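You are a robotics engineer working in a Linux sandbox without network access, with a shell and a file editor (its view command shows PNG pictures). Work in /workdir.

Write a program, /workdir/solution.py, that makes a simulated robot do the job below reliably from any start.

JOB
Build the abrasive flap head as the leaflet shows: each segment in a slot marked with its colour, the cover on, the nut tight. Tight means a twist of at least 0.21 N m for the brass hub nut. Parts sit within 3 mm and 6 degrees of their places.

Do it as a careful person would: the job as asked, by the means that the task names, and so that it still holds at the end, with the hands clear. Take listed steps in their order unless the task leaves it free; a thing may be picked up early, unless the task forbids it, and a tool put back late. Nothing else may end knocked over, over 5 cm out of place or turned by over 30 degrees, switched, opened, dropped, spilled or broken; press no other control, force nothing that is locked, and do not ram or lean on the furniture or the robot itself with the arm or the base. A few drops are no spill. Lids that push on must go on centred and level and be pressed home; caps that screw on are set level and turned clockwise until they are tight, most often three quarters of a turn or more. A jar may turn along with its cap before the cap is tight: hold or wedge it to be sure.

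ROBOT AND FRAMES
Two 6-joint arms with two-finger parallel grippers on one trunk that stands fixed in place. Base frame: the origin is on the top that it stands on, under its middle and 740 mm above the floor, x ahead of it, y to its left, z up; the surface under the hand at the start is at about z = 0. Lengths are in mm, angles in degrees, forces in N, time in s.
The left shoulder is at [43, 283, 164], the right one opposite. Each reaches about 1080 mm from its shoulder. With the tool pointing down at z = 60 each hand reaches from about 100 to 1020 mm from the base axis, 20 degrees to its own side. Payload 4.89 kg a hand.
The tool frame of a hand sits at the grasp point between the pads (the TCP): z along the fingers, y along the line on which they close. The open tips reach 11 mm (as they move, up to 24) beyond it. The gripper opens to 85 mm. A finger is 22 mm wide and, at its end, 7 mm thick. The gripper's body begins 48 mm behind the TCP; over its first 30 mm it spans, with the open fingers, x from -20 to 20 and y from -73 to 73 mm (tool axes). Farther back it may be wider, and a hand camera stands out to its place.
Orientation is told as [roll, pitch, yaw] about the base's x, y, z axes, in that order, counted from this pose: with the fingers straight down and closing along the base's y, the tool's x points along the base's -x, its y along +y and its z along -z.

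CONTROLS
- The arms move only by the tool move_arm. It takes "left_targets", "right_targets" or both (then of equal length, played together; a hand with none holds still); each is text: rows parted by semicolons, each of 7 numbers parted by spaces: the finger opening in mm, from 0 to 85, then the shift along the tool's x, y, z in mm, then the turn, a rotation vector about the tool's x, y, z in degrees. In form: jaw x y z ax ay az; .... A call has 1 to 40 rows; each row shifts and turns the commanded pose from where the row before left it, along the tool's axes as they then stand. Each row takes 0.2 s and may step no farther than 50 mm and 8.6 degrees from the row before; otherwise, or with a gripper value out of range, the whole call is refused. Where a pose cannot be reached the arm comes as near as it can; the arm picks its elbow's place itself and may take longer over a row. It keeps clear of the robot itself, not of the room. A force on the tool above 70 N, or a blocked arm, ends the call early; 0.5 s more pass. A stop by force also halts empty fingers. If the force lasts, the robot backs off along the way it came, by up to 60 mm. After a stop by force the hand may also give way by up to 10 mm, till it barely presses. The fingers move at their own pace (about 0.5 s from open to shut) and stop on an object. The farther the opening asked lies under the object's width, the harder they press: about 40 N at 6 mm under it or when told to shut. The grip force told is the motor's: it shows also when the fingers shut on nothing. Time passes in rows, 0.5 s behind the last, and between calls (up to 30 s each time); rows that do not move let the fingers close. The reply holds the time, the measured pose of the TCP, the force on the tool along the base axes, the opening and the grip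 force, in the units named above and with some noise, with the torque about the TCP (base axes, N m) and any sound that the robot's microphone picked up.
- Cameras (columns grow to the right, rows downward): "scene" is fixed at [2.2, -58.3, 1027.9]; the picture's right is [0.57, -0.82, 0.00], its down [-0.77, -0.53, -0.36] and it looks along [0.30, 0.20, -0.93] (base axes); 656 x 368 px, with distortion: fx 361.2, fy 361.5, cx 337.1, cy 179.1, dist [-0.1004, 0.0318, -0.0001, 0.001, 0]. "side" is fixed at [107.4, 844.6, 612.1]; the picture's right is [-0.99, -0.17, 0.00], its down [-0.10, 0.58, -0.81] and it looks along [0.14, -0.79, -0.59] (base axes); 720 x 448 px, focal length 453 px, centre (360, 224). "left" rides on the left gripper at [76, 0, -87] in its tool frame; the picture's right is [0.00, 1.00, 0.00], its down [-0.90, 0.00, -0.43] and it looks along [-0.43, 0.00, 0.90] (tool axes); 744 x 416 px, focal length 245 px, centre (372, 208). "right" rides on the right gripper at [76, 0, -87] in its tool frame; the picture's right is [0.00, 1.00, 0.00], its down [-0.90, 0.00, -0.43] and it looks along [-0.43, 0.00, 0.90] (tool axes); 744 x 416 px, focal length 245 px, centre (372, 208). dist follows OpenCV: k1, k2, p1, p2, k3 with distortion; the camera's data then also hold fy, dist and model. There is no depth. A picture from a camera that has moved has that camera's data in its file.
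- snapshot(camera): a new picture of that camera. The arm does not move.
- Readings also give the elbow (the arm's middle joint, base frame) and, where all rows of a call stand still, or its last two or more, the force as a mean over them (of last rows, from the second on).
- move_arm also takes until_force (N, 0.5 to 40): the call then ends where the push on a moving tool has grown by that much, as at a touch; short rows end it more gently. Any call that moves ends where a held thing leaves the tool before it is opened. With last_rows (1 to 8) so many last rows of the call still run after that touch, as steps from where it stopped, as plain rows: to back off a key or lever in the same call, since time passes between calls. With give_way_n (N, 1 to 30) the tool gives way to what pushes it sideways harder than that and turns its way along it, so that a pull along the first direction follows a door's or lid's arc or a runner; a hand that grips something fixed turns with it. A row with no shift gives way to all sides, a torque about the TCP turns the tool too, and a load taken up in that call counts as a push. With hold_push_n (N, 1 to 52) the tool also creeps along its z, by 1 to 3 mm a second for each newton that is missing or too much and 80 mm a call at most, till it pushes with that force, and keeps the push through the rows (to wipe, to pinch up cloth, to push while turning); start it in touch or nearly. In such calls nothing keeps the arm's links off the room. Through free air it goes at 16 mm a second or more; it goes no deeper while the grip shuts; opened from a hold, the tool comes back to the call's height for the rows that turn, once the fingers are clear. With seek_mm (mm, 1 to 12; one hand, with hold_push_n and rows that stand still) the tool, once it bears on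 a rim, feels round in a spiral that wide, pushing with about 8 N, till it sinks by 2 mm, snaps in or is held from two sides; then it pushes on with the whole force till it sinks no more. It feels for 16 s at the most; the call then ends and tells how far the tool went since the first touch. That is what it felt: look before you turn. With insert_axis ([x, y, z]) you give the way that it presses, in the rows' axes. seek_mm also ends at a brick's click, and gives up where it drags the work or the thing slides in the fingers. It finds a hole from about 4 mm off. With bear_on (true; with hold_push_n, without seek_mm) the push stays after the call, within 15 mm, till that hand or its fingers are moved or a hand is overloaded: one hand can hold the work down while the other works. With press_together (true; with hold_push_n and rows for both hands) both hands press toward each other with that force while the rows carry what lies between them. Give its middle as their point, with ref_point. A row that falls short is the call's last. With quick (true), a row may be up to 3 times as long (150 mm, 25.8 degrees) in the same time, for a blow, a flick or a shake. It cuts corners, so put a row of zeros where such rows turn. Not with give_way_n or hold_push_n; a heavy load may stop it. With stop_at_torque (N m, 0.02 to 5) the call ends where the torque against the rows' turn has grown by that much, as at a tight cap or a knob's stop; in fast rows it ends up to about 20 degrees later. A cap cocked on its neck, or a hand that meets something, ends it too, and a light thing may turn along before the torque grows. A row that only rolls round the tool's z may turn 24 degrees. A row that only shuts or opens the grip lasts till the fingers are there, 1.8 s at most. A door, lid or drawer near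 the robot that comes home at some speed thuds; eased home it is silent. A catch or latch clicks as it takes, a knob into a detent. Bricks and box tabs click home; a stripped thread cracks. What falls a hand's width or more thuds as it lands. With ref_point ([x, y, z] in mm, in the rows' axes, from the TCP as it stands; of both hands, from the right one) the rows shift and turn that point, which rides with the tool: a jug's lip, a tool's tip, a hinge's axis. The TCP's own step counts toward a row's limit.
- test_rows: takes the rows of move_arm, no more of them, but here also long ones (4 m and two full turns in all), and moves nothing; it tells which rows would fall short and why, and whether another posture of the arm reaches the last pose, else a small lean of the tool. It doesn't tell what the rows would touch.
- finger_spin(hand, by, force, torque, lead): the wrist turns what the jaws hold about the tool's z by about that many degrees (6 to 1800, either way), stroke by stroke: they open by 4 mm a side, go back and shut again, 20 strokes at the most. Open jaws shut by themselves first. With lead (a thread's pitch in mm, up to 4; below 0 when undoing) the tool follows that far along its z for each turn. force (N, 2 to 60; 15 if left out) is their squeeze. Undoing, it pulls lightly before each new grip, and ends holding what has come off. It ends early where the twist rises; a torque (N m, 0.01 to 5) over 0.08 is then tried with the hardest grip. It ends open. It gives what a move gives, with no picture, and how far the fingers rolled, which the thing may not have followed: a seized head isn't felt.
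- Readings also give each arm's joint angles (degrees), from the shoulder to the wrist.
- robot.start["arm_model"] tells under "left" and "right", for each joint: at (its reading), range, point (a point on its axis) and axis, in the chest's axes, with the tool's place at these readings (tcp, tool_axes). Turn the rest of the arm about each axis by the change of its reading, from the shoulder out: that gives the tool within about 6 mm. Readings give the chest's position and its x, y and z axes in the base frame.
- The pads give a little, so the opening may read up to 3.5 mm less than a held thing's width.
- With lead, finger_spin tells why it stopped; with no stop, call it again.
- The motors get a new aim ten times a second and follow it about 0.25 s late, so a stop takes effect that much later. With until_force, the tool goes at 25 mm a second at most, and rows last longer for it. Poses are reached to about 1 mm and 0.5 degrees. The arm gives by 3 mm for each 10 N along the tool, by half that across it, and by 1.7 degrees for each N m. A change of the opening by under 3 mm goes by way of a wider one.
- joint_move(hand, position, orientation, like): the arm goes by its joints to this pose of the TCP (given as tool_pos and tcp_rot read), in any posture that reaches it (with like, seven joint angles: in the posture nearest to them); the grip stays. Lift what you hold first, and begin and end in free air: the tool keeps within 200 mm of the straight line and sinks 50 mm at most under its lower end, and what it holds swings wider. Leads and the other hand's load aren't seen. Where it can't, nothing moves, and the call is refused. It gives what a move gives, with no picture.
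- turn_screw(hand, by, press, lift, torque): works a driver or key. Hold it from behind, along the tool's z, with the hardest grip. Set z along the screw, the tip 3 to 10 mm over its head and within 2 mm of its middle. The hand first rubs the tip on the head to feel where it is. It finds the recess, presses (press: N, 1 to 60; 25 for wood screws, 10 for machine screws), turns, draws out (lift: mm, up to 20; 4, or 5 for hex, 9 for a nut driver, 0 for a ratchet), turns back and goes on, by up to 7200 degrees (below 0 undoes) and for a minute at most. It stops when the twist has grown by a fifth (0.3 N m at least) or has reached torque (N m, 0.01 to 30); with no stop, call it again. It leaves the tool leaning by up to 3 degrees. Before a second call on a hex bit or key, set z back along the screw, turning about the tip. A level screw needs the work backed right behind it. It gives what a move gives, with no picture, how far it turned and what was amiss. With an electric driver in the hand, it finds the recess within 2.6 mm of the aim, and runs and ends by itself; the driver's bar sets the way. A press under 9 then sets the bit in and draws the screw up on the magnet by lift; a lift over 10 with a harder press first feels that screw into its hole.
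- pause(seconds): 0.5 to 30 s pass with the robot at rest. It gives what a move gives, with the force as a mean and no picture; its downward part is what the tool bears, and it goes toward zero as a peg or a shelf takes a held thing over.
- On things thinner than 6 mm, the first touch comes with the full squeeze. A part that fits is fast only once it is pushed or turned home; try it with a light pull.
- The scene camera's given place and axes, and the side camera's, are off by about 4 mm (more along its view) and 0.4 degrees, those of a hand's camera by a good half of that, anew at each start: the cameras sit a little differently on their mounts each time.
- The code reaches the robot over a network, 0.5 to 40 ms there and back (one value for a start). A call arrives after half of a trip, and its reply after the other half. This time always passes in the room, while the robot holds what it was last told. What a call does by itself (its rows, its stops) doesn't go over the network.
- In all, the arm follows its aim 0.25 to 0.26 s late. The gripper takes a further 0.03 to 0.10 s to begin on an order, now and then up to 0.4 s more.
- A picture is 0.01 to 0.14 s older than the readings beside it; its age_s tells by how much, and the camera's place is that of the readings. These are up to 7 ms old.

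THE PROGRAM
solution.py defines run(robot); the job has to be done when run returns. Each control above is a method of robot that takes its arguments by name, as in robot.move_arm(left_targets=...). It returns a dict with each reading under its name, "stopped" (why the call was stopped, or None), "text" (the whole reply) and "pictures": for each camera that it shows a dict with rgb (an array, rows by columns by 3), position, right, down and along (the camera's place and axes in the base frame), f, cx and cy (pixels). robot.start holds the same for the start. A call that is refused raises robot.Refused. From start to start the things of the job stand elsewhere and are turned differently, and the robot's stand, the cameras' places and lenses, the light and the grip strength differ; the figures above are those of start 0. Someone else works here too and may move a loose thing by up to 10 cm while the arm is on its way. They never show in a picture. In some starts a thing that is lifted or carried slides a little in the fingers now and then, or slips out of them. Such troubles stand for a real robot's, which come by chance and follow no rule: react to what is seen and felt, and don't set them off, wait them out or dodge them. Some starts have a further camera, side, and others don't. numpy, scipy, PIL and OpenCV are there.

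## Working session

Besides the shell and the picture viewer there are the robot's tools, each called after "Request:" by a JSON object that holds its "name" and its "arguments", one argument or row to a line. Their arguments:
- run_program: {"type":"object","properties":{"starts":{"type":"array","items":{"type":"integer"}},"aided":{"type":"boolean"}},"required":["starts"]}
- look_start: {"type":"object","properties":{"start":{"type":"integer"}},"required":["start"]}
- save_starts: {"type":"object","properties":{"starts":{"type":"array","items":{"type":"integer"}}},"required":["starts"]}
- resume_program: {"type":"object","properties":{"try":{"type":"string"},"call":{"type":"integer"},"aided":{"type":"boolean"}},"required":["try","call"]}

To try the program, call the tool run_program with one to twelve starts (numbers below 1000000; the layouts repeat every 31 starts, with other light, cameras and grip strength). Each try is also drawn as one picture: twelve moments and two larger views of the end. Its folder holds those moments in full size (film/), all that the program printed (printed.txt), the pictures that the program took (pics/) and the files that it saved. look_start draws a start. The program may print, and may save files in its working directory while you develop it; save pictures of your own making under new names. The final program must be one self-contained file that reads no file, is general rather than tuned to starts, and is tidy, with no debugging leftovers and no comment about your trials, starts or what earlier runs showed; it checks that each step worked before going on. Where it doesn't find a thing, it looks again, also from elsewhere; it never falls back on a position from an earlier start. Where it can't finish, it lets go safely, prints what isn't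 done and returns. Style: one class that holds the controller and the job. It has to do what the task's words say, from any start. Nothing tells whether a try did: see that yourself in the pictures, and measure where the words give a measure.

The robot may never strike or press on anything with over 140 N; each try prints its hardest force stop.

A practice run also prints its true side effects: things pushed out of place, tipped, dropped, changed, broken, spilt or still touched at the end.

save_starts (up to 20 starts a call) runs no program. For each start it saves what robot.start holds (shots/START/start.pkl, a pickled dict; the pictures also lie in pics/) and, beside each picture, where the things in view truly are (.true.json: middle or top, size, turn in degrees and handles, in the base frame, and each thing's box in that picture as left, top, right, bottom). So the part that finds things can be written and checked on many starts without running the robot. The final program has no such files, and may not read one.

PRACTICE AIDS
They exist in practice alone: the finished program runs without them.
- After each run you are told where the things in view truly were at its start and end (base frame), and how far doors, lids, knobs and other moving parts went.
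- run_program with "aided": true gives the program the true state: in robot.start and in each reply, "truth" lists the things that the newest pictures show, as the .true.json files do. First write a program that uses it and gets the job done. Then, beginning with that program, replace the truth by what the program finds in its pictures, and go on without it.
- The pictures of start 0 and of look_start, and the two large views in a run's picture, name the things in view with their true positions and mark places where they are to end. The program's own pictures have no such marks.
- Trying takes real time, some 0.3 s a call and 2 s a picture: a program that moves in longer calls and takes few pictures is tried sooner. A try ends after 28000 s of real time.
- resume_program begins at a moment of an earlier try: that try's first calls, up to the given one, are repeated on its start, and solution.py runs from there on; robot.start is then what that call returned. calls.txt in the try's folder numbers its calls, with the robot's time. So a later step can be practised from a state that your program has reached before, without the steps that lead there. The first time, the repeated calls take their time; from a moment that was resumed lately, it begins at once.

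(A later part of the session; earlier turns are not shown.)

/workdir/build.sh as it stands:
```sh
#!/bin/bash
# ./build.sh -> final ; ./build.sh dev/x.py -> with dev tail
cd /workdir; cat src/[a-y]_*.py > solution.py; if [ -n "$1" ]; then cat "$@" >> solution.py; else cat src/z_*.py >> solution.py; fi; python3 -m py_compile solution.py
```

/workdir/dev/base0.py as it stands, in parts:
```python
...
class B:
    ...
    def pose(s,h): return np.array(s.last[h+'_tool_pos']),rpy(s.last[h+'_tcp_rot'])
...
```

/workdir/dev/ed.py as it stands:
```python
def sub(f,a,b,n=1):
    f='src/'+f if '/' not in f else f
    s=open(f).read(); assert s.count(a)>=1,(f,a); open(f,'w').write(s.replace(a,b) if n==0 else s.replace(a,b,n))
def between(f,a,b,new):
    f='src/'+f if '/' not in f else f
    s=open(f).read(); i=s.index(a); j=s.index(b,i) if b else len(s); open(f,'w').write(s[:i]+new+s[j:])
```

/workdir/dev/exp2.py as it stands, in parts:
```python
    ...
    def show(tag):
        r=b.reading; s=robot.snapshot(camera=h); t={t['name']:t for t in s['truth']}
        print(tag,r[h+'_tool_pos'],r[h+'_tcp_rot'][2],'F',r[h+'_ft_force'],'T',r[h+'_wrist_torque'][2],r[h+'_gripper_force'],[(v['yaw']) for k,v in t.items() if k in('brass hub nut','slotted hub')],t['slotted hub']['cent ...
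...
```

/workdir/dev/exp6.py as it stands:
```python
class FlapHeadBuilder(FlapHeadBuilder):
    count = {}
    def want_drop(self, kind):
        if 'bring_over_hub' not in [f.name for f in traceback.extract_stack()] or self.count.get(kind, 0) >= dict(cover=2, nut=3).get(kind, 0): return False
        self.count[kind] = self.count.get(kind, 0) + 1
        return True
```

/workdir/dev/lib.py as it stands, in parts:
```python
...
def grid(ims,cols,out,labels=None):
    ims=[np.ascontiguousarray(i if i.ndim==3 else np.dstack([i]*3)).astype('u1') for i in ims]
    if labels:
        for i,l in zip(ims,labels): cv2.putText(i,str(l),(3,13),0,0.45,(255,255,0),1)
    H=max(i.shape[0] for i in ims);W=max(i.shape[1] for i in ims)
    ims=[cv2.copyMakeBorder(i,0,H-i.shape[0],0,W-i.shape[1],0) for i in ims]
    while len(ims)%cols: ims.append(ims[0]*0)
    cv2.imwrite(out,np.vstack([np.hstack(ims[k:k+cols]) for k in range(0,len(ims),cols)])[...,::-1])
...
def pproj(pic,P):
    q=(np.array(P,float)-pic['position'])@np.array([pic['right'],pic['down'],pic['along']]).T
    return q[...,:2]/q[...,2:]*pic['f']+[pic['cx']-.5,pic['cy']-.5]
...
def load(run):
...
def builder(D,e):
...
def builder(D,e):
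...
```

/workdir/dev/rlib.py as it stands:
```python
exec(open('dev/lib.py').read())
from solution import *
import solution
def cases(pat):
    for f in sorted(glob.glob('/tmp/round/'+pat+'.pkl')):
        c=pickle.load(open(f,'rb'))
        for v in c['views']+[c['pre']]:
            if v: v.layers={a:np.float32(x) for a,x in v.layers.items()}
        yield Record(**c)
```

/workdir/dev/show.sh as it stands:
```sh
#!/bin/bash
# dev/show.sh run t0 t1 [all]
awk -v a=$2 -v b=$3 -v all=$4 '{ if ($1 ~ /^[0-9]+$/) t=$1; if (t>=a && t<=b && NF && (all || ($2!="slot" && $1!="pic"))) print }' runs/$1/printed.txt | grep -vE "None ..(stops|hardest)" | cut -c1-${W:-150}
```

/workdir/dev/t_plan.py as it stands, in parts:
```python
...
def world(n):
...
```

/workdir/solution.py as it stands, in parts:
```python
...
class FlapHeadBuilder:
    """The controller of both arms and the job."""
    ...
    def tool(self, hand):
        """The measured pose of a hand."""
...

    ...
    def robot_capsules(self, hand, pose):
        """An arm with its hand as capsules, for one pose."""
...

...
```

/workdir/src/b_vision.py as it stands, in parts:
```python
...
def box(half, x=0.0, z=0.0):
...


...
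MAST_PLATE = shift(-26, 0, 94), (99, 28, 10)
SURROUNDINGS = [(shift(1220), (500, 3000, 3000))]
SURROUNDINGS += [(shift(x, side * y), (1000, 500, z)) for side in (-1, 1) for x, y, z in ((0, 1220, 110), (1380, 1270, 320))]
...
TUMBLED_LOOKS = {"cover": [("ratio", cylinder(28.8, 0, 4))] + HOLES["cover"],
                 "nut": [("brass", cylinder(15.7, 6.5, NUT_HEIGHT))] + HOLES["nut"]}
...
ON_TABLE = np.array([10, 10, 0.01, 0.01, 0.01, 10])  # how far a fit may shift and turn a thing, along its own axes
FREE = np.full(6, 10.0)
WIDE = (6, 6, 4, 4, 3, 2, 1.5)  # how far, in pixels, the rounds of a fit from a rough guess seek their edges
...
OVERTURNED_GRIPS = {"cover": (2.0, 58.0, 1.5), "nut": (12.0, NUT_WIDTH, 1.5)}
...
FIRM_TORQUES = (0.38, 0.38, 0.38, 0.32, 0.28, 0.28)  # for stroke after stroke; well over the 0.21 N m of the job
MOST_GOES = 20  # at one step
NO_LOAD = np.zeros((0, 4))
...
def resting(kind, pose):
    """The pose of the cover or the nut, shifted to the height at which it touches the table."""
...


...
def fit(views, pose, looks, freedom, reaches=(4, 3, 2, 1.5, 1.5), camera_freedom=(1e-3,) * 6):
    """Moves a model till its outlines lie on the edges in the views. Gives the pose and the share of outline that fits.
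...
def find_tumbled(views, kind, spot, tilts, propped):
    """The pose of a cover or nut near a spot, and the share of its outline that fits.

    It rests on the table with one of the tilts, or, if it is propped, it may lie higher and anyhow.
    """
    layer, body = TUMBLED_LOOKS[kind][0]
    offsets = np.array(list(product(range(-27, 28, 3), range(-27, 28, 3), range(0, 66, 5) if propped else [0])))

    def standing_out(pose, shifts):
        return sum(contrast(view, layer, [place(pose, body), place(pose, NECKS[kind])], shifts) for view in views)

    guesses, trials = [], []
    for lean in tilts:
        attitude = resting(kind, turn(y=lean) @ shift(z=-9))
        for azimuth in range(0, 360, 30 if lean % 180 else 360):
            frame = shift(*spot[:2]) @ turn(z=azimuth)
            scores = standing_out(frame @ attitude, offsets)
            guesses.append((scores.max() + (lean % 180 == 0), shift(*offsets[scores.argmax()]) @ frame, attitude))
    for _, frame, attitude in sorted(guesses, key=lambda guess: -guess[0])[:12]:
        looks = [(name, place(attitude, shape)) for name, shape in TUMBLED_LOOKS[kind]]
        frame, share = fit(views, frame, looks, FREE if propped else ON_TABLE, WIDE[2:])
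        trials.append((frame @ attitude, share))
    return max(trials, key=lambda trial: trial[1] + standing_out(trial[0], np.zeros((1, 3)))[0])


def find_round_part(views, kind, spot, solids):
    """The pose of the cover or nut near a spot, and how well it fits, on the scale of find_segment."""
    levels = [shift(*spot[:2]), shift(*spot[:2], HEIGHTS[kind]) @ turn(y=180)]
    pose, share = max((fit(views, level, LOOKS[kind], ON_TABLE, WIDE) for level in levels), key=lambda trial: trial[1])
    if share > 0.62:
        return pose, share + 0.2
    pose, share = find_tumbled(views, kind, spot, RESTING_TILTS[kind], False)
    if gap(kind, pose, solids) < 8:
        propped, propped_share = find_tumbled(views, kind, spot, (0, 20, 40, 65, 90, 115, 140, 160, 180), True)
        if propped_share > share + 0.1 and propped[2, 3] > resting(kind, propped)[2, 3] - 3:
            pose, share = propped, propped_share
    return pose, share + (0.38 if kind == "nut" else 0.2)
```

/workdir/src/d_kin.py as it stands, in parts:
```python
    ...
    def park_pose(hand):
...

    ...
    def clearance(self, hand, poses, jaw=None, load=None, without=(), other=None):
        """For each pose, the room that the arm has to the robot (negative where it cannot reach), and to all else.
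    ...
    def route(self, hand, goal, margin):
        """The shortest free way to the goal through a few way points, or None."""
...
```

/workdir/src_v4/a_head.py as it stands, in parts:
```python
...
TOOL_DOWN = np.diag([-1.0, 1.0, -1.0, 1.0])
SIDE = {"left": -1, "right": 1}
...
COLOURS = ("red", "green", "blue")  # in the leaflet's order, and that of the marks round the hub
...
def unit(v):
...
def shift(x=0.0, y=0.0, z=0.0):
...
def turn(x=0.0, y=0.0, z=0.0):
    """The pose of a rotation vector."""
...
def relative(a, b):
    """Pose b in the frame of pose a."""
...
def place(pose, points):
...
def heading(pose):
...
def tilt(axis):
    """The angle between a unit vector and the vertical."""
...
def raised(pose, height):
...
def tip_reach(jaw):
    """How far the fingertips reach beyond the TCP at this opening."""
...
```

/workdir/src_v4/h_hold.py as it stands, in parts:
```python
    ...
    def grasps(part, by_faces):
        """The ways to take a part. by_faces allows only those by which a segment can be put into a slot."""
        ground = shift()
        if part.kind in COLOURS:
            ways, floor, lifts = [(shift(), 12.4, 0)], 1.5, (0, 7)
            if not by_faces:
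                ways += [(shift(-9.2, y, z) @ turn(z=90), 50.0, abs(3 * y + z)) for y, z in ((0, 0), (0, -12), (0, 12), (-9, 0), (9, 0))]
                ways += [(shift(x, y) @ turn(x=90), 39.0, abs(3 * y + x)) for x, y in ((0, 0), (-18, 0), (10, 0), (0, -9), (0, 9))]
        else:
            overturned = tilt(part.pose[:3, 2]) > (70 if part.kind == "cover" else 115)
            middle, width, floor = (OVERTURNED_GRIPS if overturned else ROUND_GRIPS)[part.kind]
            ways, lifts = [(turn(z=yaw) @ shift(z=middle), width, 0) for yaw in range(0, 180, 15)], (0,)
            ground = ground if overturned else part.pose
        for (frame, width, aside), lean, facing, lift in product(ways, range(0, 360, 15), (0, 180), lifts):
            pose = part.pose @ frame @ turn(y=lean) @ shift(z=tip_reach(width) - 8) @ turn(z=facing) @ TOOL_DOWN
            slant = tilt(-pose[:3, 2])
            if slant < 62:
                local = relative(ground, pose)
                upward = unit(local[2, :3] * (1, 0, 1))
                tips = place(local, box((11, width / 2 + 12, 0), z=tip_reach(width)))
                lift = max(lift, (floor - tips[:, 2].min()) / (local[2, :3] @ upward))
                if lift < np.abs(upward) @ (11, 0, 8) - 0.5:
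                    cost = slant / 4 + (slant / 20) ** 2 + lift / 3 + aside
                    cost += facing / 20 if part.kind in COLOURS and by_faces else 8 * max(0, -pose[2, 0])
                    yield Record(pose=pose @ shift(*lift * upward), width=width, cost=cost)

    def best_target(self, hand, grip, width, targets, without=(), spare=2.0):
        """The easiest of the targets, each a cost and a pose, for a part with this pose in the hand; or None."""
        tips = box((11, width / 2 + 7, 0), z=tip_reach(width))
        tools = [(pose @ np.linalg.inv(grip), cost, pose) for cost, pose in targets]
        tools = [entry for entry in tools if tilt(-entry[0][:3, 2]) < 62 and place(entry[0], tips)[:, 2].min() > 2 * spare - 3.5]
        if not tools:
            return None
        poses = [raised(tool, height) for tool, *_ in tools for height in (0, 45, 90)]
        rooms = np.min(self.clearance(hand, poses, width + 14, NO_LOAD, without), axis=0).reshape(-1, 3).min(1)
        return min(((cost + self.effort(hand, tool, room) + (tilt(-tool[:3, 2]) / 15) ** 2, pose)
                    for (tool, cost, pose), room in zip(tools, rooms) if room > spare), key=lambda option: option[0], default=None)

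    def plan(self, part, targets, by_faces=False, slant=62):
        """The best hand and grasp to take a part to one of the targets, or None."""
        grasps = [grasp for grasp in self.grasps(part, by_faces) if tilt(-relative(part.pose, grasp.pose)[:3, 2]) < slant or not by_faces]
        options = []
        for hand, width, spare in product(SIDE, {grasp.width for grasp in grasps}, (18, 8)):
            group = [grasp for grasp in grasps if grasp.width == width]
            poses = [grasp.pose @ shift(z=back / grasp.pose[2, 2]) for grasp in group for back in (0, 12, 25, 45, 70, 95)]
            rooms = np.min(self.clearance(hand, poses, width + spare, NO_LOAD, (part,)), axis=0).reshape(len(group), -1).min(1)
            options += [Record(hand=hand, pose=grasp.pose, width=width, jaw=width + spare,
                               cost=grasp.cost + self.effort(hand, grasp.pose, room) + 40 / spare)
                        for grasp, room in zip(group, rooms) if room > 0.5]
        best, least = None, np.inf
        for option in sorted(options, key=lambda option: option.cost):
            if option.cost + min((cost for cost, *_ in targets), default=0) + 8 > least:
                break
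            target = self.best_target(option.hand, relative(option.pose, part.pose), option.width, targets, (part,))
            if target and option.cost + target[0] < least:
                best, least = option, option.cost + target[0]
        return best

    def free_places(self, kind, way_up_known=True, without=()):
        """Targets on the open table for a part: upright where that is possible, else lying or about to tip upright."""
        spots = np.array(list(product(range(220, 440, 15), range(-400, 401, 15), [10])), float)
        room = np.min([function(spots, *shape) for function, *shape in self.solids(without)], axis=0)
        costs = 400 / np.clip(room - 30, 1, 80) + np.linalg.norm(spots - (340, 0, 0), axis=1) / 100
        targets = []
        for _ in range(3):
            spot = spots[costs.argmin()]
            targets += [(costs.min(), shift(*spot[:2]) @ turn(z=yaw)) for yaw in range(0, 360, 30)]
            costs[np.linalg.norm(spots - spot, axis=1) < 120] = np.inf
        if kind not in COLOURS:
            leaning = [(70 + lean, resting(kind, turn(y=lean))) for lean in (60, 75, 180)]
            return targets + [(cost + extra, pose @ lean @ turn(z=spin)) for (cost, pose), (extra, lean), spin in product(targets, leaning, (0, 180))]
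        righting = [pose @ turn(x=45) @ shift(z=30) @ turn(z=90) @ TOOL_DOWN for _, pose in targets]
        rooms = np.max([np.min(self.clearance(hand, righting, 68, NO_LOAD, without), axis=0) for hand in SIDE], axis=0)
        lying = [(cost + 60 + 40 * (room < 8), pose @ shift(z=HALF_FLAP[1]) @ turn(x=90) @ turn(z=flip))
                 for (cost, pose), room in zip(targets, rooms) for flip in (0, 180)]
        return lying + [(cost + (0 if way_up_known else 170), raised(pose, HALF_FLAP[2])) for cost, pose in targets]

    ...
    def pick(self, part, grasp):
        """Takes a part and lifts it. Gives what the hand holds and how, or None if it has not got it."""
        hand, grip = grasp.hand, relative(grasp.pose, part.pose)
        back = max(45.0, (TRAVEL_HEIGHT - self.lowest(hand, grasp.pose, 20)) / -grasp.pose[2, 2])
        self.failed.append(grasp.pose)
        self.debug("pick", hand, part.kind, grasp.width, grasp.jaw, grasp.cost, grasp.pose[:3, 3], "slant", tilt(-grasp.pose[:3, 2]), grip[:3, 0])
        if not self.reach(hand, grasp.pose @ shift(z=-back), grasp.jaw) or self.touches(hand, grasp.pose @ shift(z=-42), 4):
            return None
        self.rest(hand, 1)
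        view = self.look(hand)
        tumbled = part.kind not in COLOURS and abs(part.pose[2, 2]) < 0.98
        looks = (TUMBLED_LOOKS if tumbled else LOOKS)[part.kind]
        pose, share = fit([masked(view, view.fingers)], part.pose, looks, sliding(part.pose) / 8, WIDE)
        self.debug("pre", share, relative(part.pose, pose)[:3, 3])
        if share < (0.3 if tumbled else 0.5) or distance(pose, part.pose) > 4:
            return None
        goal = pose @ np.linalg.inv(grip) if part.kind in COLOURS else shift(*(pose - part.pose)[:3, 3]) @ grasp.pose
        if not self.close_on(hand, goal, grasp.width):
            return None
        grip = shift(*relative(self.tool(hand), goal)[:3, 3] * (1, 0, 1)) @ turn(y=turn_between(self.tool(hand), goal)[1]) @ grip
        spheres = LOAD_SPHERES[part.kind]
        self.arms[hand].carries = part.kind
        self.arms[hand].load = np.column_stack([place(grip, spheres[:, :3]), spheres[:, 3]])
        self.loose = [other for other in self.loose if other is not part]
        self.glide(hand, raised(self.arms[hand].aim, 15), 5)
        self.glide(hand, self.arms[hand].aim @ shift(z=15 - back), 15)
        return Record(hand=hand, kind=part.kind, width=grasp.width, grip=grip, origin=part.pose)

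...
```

Request:
{"name": "resume_program", "arguments": {
  "try": "031_start56",
  "call": 157
}}

```text
start 56: the program ran to its end; ended at 275 s after 0 calls; force stops 0; side effects: none; picture: runs/032_start56/film.png
truly, at the start (base frame, mm): slotted hub middle [234.0, -36.0, 40.0], turned 65.0 degrees; coarse abrasive segment middle [103.0, 85.0, 20.0], turned 112.0 degrees; medium abrasive segment middle [276.0, -183.0, 20.0], turned 42.0 degrees; fine abrasive segment middle [296.0, 260.0, 20.0], turned 176.0 degrees; coarse abrasive segment middle [368.0, -46.0, 20.0], turned 152.0 degrees; medium abrasive segment middle [332.0, 126.0, 20.0], turned 65.0 degrees; fine abrasive segment middle [330.0, -374.0, 20.0], turned -41.0 degrees; coarse abrasive segment middle [95.0, -88.0, 20.0], turned -130.0 degrees; medium abrasive segment middle [181.0, -203.0, 20.0], turned -40.0 degrees; fine abrasive segment middle [364.0, -163.0, 20.0], turned 80.0 degrees; hub cover middle [315.0, -261.0, 8.0], turned -153.0 degrees; brass hub nut middle [372.0, 59.0, 9.0], turned -158.0 degrees; flap head leaflet middle [537.0, -202.0, 133.0], turned -91.0 degrees; ribbed block middle [180.0, -320.0, 10.0], turned -90.0 degrees
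truly, at the end (base frame, mm): slotted hub middle [234.0, -36.0, 40.0], turned 65.0 degrees; coarse abrasive segment middle [274.0, -55.0, 30.0], turned -25.0 degrees; medium abrasive segment middle [276.0, -183.0, 20.0], turned 42.0 degrees; fine abrasive segment middle [296.0, 260.0, 20.0], turned 176.0 degrees; coarse abrasive segment middle [435.0, 268.0, 6.0], turned -119.0 degrees; medium abrasive segment middle [332.0, 126.0, 20.0], turned 65.0 degrees; fine abrasive segment middle [330.0, -374.0, 20.0], turned -41.0 degrees; coarse abrasive segment middle [198.0, -62.0, 30.0], turned -145.0 degrees; medium abrasive segment middle [181.0, -203.0, 20.0], turned -40.0 degrees; fine abrasive segment middle [364.0, -163.0, 20.0], turned 80.0 degrees; hub cover middle [315.0, -261.0, 8.0], turned -153.0 degrees; brass hub nut middle [372.0, 59.0, 9.0], turned -158.0 degrees; ribbed block middle [180.0, 160.0, 10.0], turned -90.0 degrees; flap head leaflet middle [537.0, -202.0, 133.0], turned -91.0 degrees
left [502.7, 232.2, 118.2] [10.9, 38.2, -14.7] [13.0, 26.7, 0.0, 90.3, 79.0, 102.0, -1.4]
right [378.9, -288.8, 518.5] [-0.1, 0.0, 0.0] [-0.5, -17.1, 0.0, 78.0, 61.0, 90.1, -0.5]
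```

Request:
{"name": "resume_program", "arguments": {
  "try": "031_start27",
  "call": 399
}}

```text
start 27: the program ran to its end; ended at 655 s after 0 calls; force stops 0; side effects: none; picture: runs/033_start27/film.png
truly, at the start (base frame, mm): slotted hub middle [303.0, -107.0, 40.0], turned -74.0 degrees; coarse abrasive segment middle [225.0, 482.0, 20.0], turned -96.0 degrees; medium abrasive segment middle [305.0, 376.0, 20.0], turned -87.0 degrees; fine abrasive segment middle [95.0, 191.0, 20.0], turned -123.0 degrees; coarse abrasive segment middle [256.0, -261.0, 20.0], turned -12.0 degrees; medium abrasive segment middle [332.0, 298.0, 20.0], turned -19.0 degrees; fine abrasive segment middle [95.0, -168.0, 20.0], turned 147.0 degrees; coarse abrasive segment middle [249.0, 278.0, 20.0], turned 87.0 degrees; medium abrasive segment middle [197.0, -285.0, 20.0], turned -122.0 degrees; fine abrasive segment middle [98.0, 35.0, 20.0], turned 101.0 degrees; hub cover middle [295.0, 102.0, 8.0], turned -6.0 degrees; brass hub nut middle [179.0, 1.0, 9.0], turned -62.0 degrees; flap head leaflet middle [539.0, 58.0, 133.0], turned -95.0 degrees
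truly, at the end (base frame, mm): 
left [379.8, 287.9, 522.2] [0.1, 0.0, -0.3] [-0.3, -16.7, 0.0, 77.1, 60.5, 90.1, -0.6]
right [474.2, -241.6, 209.8] [6.7, 40.0, 10.4] [4.4, 17.9, 0.0, 88.3, 65.9, 87.2, -4.6]
```

```bash
cd /workdir && python3 - <<'EOF'
exec(open('dev/lib.py').read())
from solution import *
for run,h,p,r in (('031_start56','left',[502.7, 232.2, 118.2],[10.9, 38.2, -14.7]),('031_start27','right',[474.2, -241.6, 209.8],[6.7, 40.0, 10.4])):
    st=pickle.load(open(f'runs/{run}/log.pkl','rb'))['start'];b=FlapHeadBuilder(Record(start=st));b.reading=dict(st);b.reading[h+'_tool_pos']=p;b.reading[h+'_tcp_rot']=r
    print([(a.round(),c.round(),r) for a,c,r in b.robot_capsules(h,b.tool(h))[6:9]])
EOF
```

```text
[(array([589., 312., 366.]), array([558., 175., 366.]), 44), (array([549., 170., 373.]), array([641., 149., 299.]), 44), (array([644., 144., 320.]), array([566., 193., 208.]), 41)]
[(array([ 567., -394.,  459.]), array([ 556., -254.,  459.]), 44), (array([ 548., -248.,  465.]), array([ 639., -241.,  387.]), 44), (array([ 644., -241.,  409.]), array([ 550., -242.,  299.]), 41)]
```

```bash
cd /workdir && python3 - <<'EOF'
exec(open('dev/ed.py').read())
sub('b_vision.py','shift(1220), (500','shift(1185), (500')
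exec(open('dev/lib.py').read())
import json
ims=[];lab=[]
for f in sorted(glob.glob('shots/*/pics/*side.png')):
    j=json.load(open(f[:-4]+'.json'));print(f.split('/')[1],np.round(j['position']),np.round(j['along'],2),end='; ')
    ims.append((j['along'][0]+j['along'][2],cv2.imread(f)[...,::-1]))
ims.sort(key=lambda a:-a[0])
grid([i for _,i in ims[:4]],2,'v_x.png')
EOF
```

```text
0 [107. 845. 612.] [ 0.14 -0.79 -0.59]; 1 [  35. -709. 1245.] [ 0.17  0.5  -0.85]; 10 [ 597. -785.  638.] [-0.34  0.72 -0.6 ]; 12 [448. 915. 874.] [-0.15 -0.79 -0.6 ]; 13 [ 34. 736. 553.] [ 0.29 -0.84 -0.47]; 14 [130. 706. 690.] [ 0.13 -0.75 -0.65]; 15 [383. 713. 662.] [-0.14 -0.76 -0.64]; 16 [ 299. -750.  687.] [ 0.03  0.77 -0.64]; 17 [  89. -754.  713.] [ 0.18  0.7  -0.69]; 18 [ -24.  335. 1139.] [ 0.26 -0.08 -0.96]; 19 [ 555. -292. 1383.] [-0.25  0.21 -0.95]; 2 [ 18. 711. 712.] [ 0.23 -0.7  -0.68]; 20 [ -628. -1746.  1368.] [ 0.41  0.74 -0.54]; 21 [-469. 1269. 1318.] [ 0.44 -0.58 -0.68]; 22 [100. 951. 741.] [ 0.11 -0.75 -0.65]; 23 [440. 774. 691.] [-0.16 -0.76 -0.62]; 24 [ 48. 779. 682.] [ 0.22 -0.74 -0.64]; 25 [523. 840. 994.] [-0.22 -0.69 -0.68]; 26 [ 57. 879. 423.] [ 0.19 -0.94 -0.28]; 27 [ 396. -496. 1014.] [-0.16  0.49 -0.86]; 28 [ 626. 1004. 1438.] [-0.23 -0.56 -0.8 ]; 29 [  23. -791.  667.] [ 0.22  0.77 -0.59]; 3 [ 608. -412.  981.] [-0.36  0.39 -0.85]; 30 [ 312. -818. 1182.] [-0.06  0.61 -0.79]; 31 [ 46. 847. 612.] [ 0.25 -0.78 -0.58]; 32 [ 104. -909.  435.] [ 0.21  0.92 -0.34]; 33 [552. 488. 859.] [-0.39 -0.49 -0.78]; 34 [-208. 1317. 1292.] [ 0.23 -0.74 -0.63]; 4 [ 593. -642.  848.] [-0.3   0.59 -0.75]; 42 [ 467. -760.  701.] [-0.21  0.68 -0.7 ]; 5 [  23. -842.  461.] [ 0.41  0.84 -0.37]; 6 [ 412.  936. 1529.] [-0.12 -0.55 -0.83]; 7 [ 492. -280.  993.] [-0.3   0.29 -0.91]; 8 [ 216.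 -657.  702.] [ 0.1   0.67 -0.74]; 9 [628. 687. 674.] [-0.36 -0.69 -0.62]; 
```

View /workdir/v_x.png

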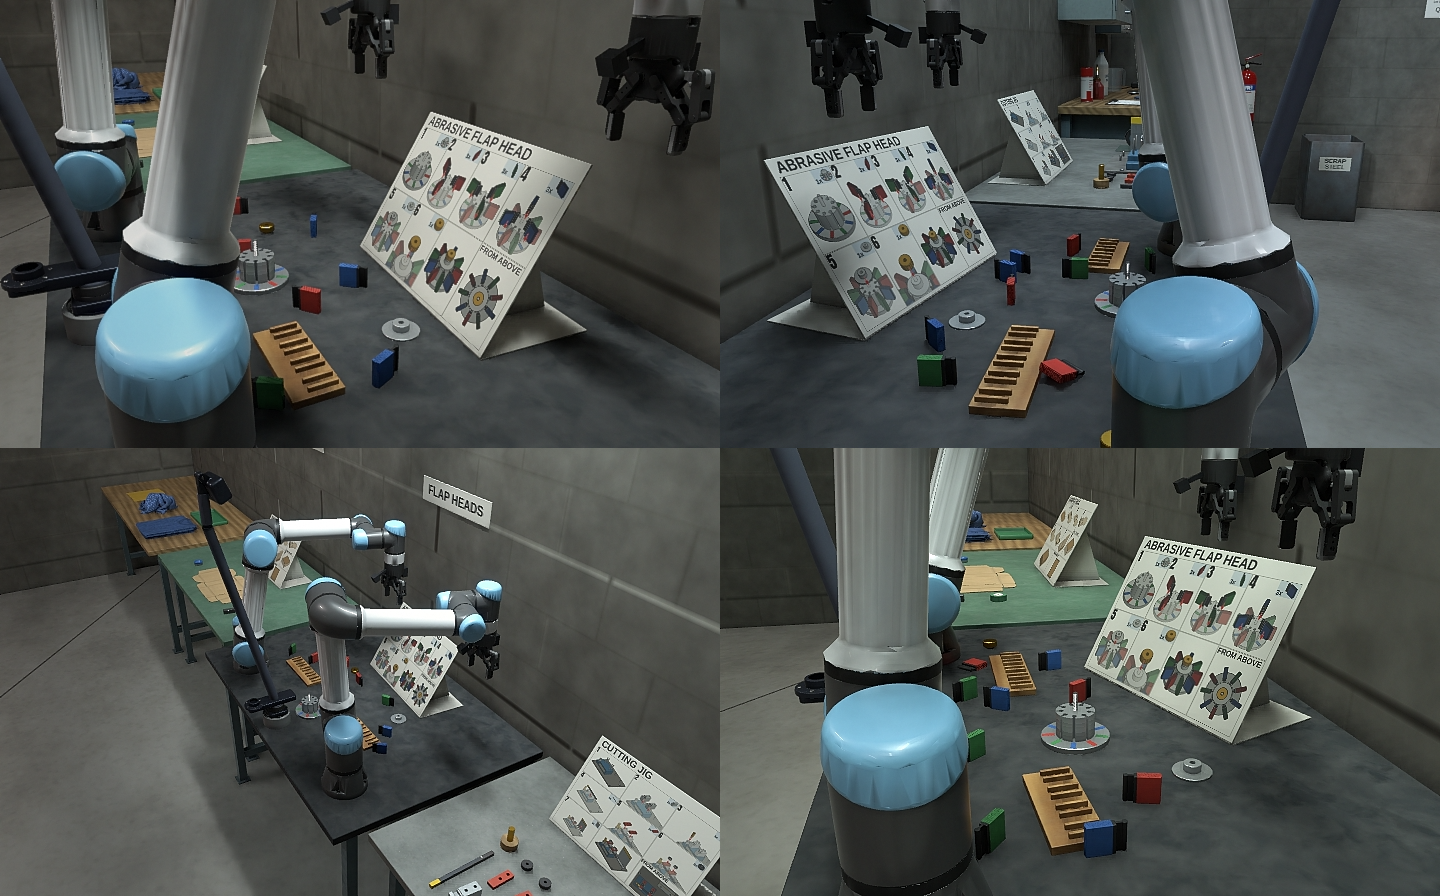

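```bash
cd /workdir && ./build.sh dev/tail.py; export OMP_NUM_THREADS=1; (python3 dev/t_plan.py > /tmp/plan_new.txt &) ; cat > /tmp/a.py <<'EOF'
exec(open('dev/t_plan.py').read().split("if __name__")[0])
for n in sorted(map(int,os.listdir('shots'))):
    b=world(n);b.leaflet=None
    for h in SIDE: b.arms[h].aim=raised(b.tool(h),max(0,400-b.tool(h)[2,3]))
    o=[]
    for h in SIDE:
        r=b.route(h,b.park_pose(h),0);o.append(r and len(r));b.arms[h].aim=b.park_pose(h)
    print(n,o,end='; ')
D=load('031_start41');e=[e for e in D['log'] if e['reading']['t']>1340][0];b=builder(D,e);b.failed=[]
part=[p for p in b.loose if p.kind=='nut'][0];print(len(b.loose),part.pose[:3,3])
T=b.free_places('nut',True,(part,));print({tuple(t[1][:2,3].round(-1)) for t in T if t[0]<70})
G=list(b.grasps(part,False));import collections
C=collections.Counter()
for g in G:
    s=round(tilt(-g.pose[:3,2]));up=g.pose[2,0]>0
    if s<45: continue
    for h in SIDE:
        poses=[g.pose @ shift(z=back / g.pose[2, 2]) for back in (0, 12, 25, 45, 70, 95)]
        r=np.min(b.clearance(h,poses,50,NO_LOAD,(part,)),axis=1)
        t=b.best_target(h,relative(g.pose,part.pose),32,T,(part,)) if r.min()>.5 else None
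        C[s,bool(up),h,bool(r[0]>.5),bool(r[1]>.5),t and round(tilt(t[1][:3,2]))]+=1
for k in sorted(C,key=str): print(k,C[k])
EOF
python3 /tmp/a.py
```

```text
0 [7, 6]; 1 [7, 6]; 2 [10, 8]; 3 [8, 7]; 4 [11, 8]; 5 [7, 9]; 6 [9, 7]; 7 [6, 8]; 8 [6, 6]; 9 [10, 6]; 10 [8, 7]; 12 [9, 6]; 13 [10, 11]; 14 [10, 10]; 15 [9, 6]; 16 [7, 7]; 17 [8, 7]; 18 [9, 9]; 19 [8, 6]; 20 [8, 8]; 21 [10, 10]; 22 [9, 9]; 23 [9, 10]; 24 [7, 6]; 25 [9, 7]; 26 [9, 9]; 27 [7, 7]; 28 [8, 6]; 29 [8, 8]; 30 [7, 8]; 31 [8, 7]; 32 [10, 7]; 33 [10, 7]; 34 [9, 9]; 42 [6, 9]; 1 [370.93 -40.3   18.  ]
{(np.float64(400.0), np.float64(100.0)), (np.float64(360.0), np.float64(-160.0)), (np.float64(370.0), np.float64(-40.0))}
(45, False, 'left', False, False, None) 2
(45, False, 'left', False, True, None) 1
(45, False, 'left', True, False, None) 8
(45, False, 'left', True, True, 180) 13
(45, False, 'right', False, False, None) 2
(45, False, 'right', False, True, None) 4
(45, False, 'right', True, False, None) 9
(45, False, 'right', True, True, 180) 9
(45, True, 'left', False, True, None) 2
(45, True, 'left', True, False, None) 6
(45, True, 'left', True, True, 180) 16
(45, True, 'right', False, True, None) 4
(45, True, 'right', True, False, None) 9
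(45, True, 'right', True, True, 180) 11
(60, False, 'left', False, False, None) 16
(60, False, 'left', True, False, None) 8
(60, False, 'right', False, False, None) 14
(60, False, 'right', True, False, None) 10
(60, True, 'left', False, False, None) 12
(60, True, 'left', False, True, None) 4
(60, True, 'left', True, False, None) 5
(60, True, 'left', True, True, 180) 3
(60, True, 'right', False, False, None) 11
(60, True, 'right', False, True, None) 2
(60, True, 'right', True, False, None) 6
(60, True, 'right', True, True, 180) 5
```

```bash
cd /workdir && python3 - <<'EOF'
exec(open('dev/ed.py').read())
between('h_hold.py','        for (frame, width, aside), lean','    def best_target','''        for (frame, width, aside), lean, facing, lift in product(ways, range(0, 360, 15), (0, 180), lifts):
            pose = part.pose @ frame @ turn(y=lean) @ shift(z=tip_reach(width) - 8) @ turn(z=facing) @ TOOL_DOWN
            slant = tilt(-pose[:3, 2])
            if slant < 62:
                local, tips = relative(ground, pose), box((11, width / 2 + 12, 0), z=tip_reach(width))
                upward = unit(local[2, :3] * (1, 0, 1))
                lift = max(lift, (floor - place(local, tips)[:, 2].min()) / (local[2, :3] @ upward))
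                pose = pose @ shift(*lift * upward)
                if lift < np.abs(upward) @ (11, 0, 8) - 0.5 and place(pose, tips)[:, 2].min() > 0.5:
                    cost = slant / 4 + (slant / 20) ** 2 + lift / 3 + aside
                    cost += facing / 20 if part.kind in COLOURS and by_faces else 8 * max(0, -pose[2, 0])
                    grip = relative(pose, part.pose if part.kind in COLOURS else part.pose @ turn(z=heading(frame)))
                    yield Record(pose=pose, grip=grip, width=width, cost=cost)

''')
sub('h_hold.py','Record(hand=hand, pose=grasp.pose, width=width,','Record(hand=hand, pose=grasp.pose, grip=grasp.grip, width=width,')
sub('h_hold.py','option.hand, relative(option.pose, part.pose), option.width','option.hand, option.grip, option.width')
sub('h_hold.py','hand, grip = grasp.hand, relative(grasp.pose, part.pose)','hand, grip = grasp.hand, grasp.grip')
sub('h_hold.py','origin=part.pose)','origin=grasp.pose @ grasp.grip)')
sub('h_hold.py','        for _ in range(3):\n            spot =','        for _ in range(3 if kind in COLOURS else 6):\n            spot =')
sub('b_vision.py','MOST_GOES = 20','MOST_GOES = 25')
between('b_vision.py','    guesses, trials = [], []','def find_round_part','''    def fitted(frame, attitude):
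        looks = [(name, place(attitude, shape)) for name, shape in TUMBLED_LOOKS[kind]]
        frame, share = fit(views, frame, looks, FREE if propped else ON_TABLE, WIDE[2:])
        return Record(pose=frame @ attitude, share=share, score=share + standing_out(frame @ attitude, np.zeros((1, 3)))[0])

    guesses = []
    for lean in tilts:
        attitude = resting(kind, turn(y=lean) @ shift(z=-9))
        for azimuth in range(0, 360, 30 if lean % 180 else 360):
            frame = shift(*spot[:2]) @ turn(z=azimuth)
            scores = standing_out(frame @ attitude, offsets)
            guesses.append((scores.max() + (lean % 180 == 0), shift(*offsets[scores.argmax()]) @ frame, attitude))
    guesses.sort(key=lambda guess: -guess[0])
    best = max((fitted(*guess[1:]) for guess in guesses[:12]), key=lambda trial: trial.score)
    if propped:
        reverse = fitted(best.pose, shift(z=2 * OVERTURNED_GRIPS[kind][0]) @ turn(y=180))
        best = max(best, reverse, key=lambda trial: trial.share)
    return best.pose, best.share


''')
EOF
sleep 100; cat /tmp/plan_new.txt | cut -c1-330
```

```text
0 [165.  49.] 1 green[193, 440]: move(l w50 s45 c53) | green[134, -204]: r s15  c27 | blue[179, 385]: move(r w39 s15 c100)move(r w50 s45 c54) t25
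1 [297. -46.] 2 red[156, 328]: move(l w50 s45 c60) | green[133, 157]: l s15  c34 | green[140, -303]: move(r w12 s29 c41)r s0 back c30 | blue[269, -339]: move(l w50 s0 c36) | nut[205, 459]: move(r w32 s15 c38) t12
2 [ 366. -321.] 1 red[61, 87]: move(l w39 s0 c98)move(l w50 s45 c56) | red[140, -259]: r s30  c32 | green[212, -181]: r s15  c27 | blue[214, -462]: move(r w50 s45 c53) t24
3 [383.   4.] 0 red[208, 398]: l s30  c34 | blue[167, 83]: move(r w50 s57 c60) | blue[133, -267]: move(r w50 s45 c48) t13
4 [129. -91.] 2 red[142, 188]: l s15  c29 | green[133, -206]: move(r w12 s14 c33) t6
5 [257.  48.] 0 red[316, 404]: l s15  c25 | green[166, -281]: move(r w50 s29 c37) | blue[328, -299]: r s15  c30 t6
6 [ 299. -153.] 2 red[159, 278]: move(l w50 s29 c39) | blue[316, -312]: move(l w50 s0 c91)move(l w50 s45 c54) | blue[176, -203]: r s15  c28 t28
7 [218. -42.] 0 red[168, -368]: move(r w12 s45 c51)l s15  c32 | red[103, 174]: l s15  c30 | cover[64, -131]: r s15  c26 t6
8 [263.  17.] 2 green[167, -307]: move(l w50 s30 c47) | blue[191, 288]: r s15  c45 t7
```

```bash
cd /workdir; ./build.sh dev/tail.py; export OMP_NUM_THREADS=1; cat > /tmp/a.py <<'EOF'
exec(open('dev/rlib.py').read())
for run,ts in (('031_start41',(1340,)),('031_start27',(600,666,1440,1501)),('031_start29',(1290,))):
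  D=load(run)
  for t in ts:
    e=[e for e in D['log'] if e['reading']['t']>t][0];b=builder(D,e);b.failed=[]
    part=[p for p in b.loose if tilt(p.pose[:3,2])>50][0];t0=time.time()
    T=b.free_places(part.kind,True,(part,));g=b.plan(part,T)
    x=g and b.best_target(g.hand,g.grip,g.width,T,(part,))
    print(run,t,part.kind,g and (g.hand,g.pose[:3,2],round(tilt(x[1][:3,2])),x[1][:3,3],(x[1]@np.linalg.inv(g.grip))[:3,2]),round(time.time()-t0))
  del D
for c in cases('cover*_2_5?'):
    t=c.truth;p,q=find_round_part(c.views,'cover',np.array(t['centre'])+(3,-3,0),c.solids);print(c.name,round(tilt(p[:3,2])),round(q,2),end='; ')
EOF
python3 /tmp/a.py; sleep 150; tail -n +10 /tmp/plan_new.txt | cut -c1-300
```

```text
031_start41 1340 nut ('right', array([-0.22,  0.84, -0.5 ]), 75, array([370.  , -40.  ,  13.54]), array([ 0.61,  0.35, -0.71])) 69
031_start27 600 cover ('right', array([ 0.22, -0.84, -0.5 ]), 75, array([ 295.  , -355.  ,   27.92]), array([-0.35, -0.61, -0.71])) 24
031_start27 666 cover ('right', array([-0.  ,  0.87, -0.5 ]), 75, array([ 295.  , -355.  ,   27.92]), array([-0.35, -0.61, -0.71])) 42
031_start27 1440 nut ('right', array([-0.  ,  0.87, -0.5 ]), 75, array([ 295.  , -355.  ,   13.54]), array([-0.35,  0.61, -0.71])) 44
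031_start27 1501 nut ('right', array([ 0.  ,  0.87, -0.5 ]), 75, array([ 295.  , -355.  ,   13.54]), array([-0.35,  0.61, -0.71])) 44
031_start29 1290 nut ('right', array([ 0.39, -0.31, -0.87]), 0, array([ 370., -175.,    0.]), array([-0.43,  0.75, -0.5 ])) 1
027_13:178 2 1.1; 027_13:83 2 0.98; 027_13:85 1 1.06; 027_15:129 3 1.03; 027_15:131 2 1.0; 027_8:105 2 1.0; 027_8:107 2 0.98; 027_8:83 2 0.98; 027_8:85 2 1.06; 027_8:94 2 0.99; 027_8:96 2 1.06; 9 [ 355. -199.] 1 red[210, -189]: r s15  c23 | blue[275, 339]: r s0 back c33 | blue[168, -250]: move(r w12 s30 c37) t6
10 [240. -42.] 1 blue[154, 252]: move(l w12 s30 c37) t6
42 [306. 213.] 0 blue[240, 376]: r s0 back c37 | blue[87, -219]: move(r w50 s29 c36) | nut[19, 215]: move(l w32 s29 c40) t8
12 [361. -45.] 1 green[140, 233]: move(l w12 s30 c37) | green[181, -421]: move(l w50 s29 c111)move(l w50 s45 c53) t19
13 [ 360. -140.] 1 green[163, 276]: l s30  c42 | blue[213, -357]: l s0 back c38 t5
14 [319. -28.] 0 green[144, 250]: l s30  c38 | green[168, 178]: l s15  c27 | green[159, -153]: r s15  c29 | blue[160, -306]: r s30  c40 | blue[170, -244]: r s15  c33 t5
15 [ 363. -173.] 2 green[88, 100]: move(l w50 s0 c88)move(l w50 s45 c53) | green[165, -308]: move(l w12 s30 c48)l s0 back c32 t27
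16 [330.  67.] 0 red[183, 350]: r s15 back c39 | red[108, -158]: r s30  c40 | green[254, -195]: r s0 back c37 t5
17 [260. -90.] 0 red[180, -164]: r s15  c24 | red[274, -303]: r s15  c23 | red[191, 263]: move(l w50 s45 c54) | blue[147, -283]: l s30 back c51 t8
18 [100. 118.] 1 red[321, 437]: l s15  c23 | green[176, 316]: l s30  c39 | green[156, -182]: move(r w50 s14 c30)l s15  c30 | blue[355, 56]: l s15  c29 | nut[98, 225]: move(l w32 s30 c43) t8
19 [240. -74.] 1 green[160, 340]: move(r w50 s30 c49) t6
20 [135.  -1.] 0 red[390, 73]: l s15  c27 | red[298, 313]: move(r w12 s0 c28)l s30  c43 | green[413, -110]: move(r w50 s0 c24)move(r w50 s0 c23)move(r w50 s0 c23)FAIL | blue[305, -265]: move(l w50 s0 c27)move(l w50 s0 c23)move(l w50 s0 c23)FAIL t16
21 [167.  76.] 0 red[158, 529]: move(l w39 s29 c103)move(l w50 s45 c52) | green[87, -216]: move(r w50 s30 c38) | blue[290, 523]: l s15  c32 t17
22 [322.  14.] 0 red[111, 289]: move(l w50 s45 c49)l s30  c33 | green[195, 481]: move(l w39 s29 c103)move(l w50 s45 c53) | blue[103, 189]: l s15  c27 | blue[217, -292]: r s15  c33 t18
23 [ 369. -104.] 2 blue[106, 221]: move(l w50 s45 c62) | cover[136, -159]: r s15  c26 t8
24 [230.  64.] 2 red[177, 386]: move(r w50 s30 c48) t7
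25 [234. -36.] 0 green[181, -203]: l s15  c31 | blue[330, -374]: r s15  c26 t5
26 [163. -89.] 1 red[220, 159]: move(r w50 s37 c75) | green[138, -272]: move(r w50 s45 c48)r s15  c26 | nut[129, 305]: move(l w32 s45 c52) t14
27 [ 303. -107.] 0 red[225, 482]: r s15  c48 | green[197, -285]: l s15  c43 | blue[95, 191]: l s15  c30 | blue[95, -168]: r s15  c30 | blue[98, 35]: r s15  c31 t5
28 [369. -72.] 1 red[262, 99]: move(r w50 s36 c67) | blue[304, 344]: move(l w50 s45 c52) t26
29 [262.  61.] 0 green[162, 287]: r s30 back c49 | cover[97, -248]: r s30  c36 t4
30 [252. -21.] 1 red[128, -222]: r s30 back c45 | red[165, 350]: move(r w50 s29 c48) | blue[155, 222]: l s30  c38 t7
```

```bash
cd /workdir && rm -rf src_v4; cp -r src src_v4; ./build.sh dev/tail.py dev/slip.py dev/exp6.py && cat > dev/rec.sh <<'EOF'
#!/bin/bash
# dev/rec.sh RUN_startS t0 t1 : terse recovery story
dev/show.sh $1 $2 $3 | grep -E "measure|put down|down|!!|touched|pick|push|DROP|move hub|straight|Not done|built|Error|Stopped" | grep -v "None {'heard" | awk '$2=="measure"{printf " M%s/t%s", $4,$NF;next} $2=="pick"{printf " | %s pick s%d",$1,$12;next} $2=="put"{printf " put t%d",$NF;next} $2=="down"{next} $2=="touched"{printf " T%s",$NF;next} $2=="STEP"{printf " straighten";next} $2=="DROP"{printf "\n%s DROP %s %s%s%s%s",$1,$3,$7,$8,$9,$10;next} {printf " %s", substr($0,1,110)}'; echo
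EOF
chmod +x dev/rec.sh
```

```text
(no output)
```

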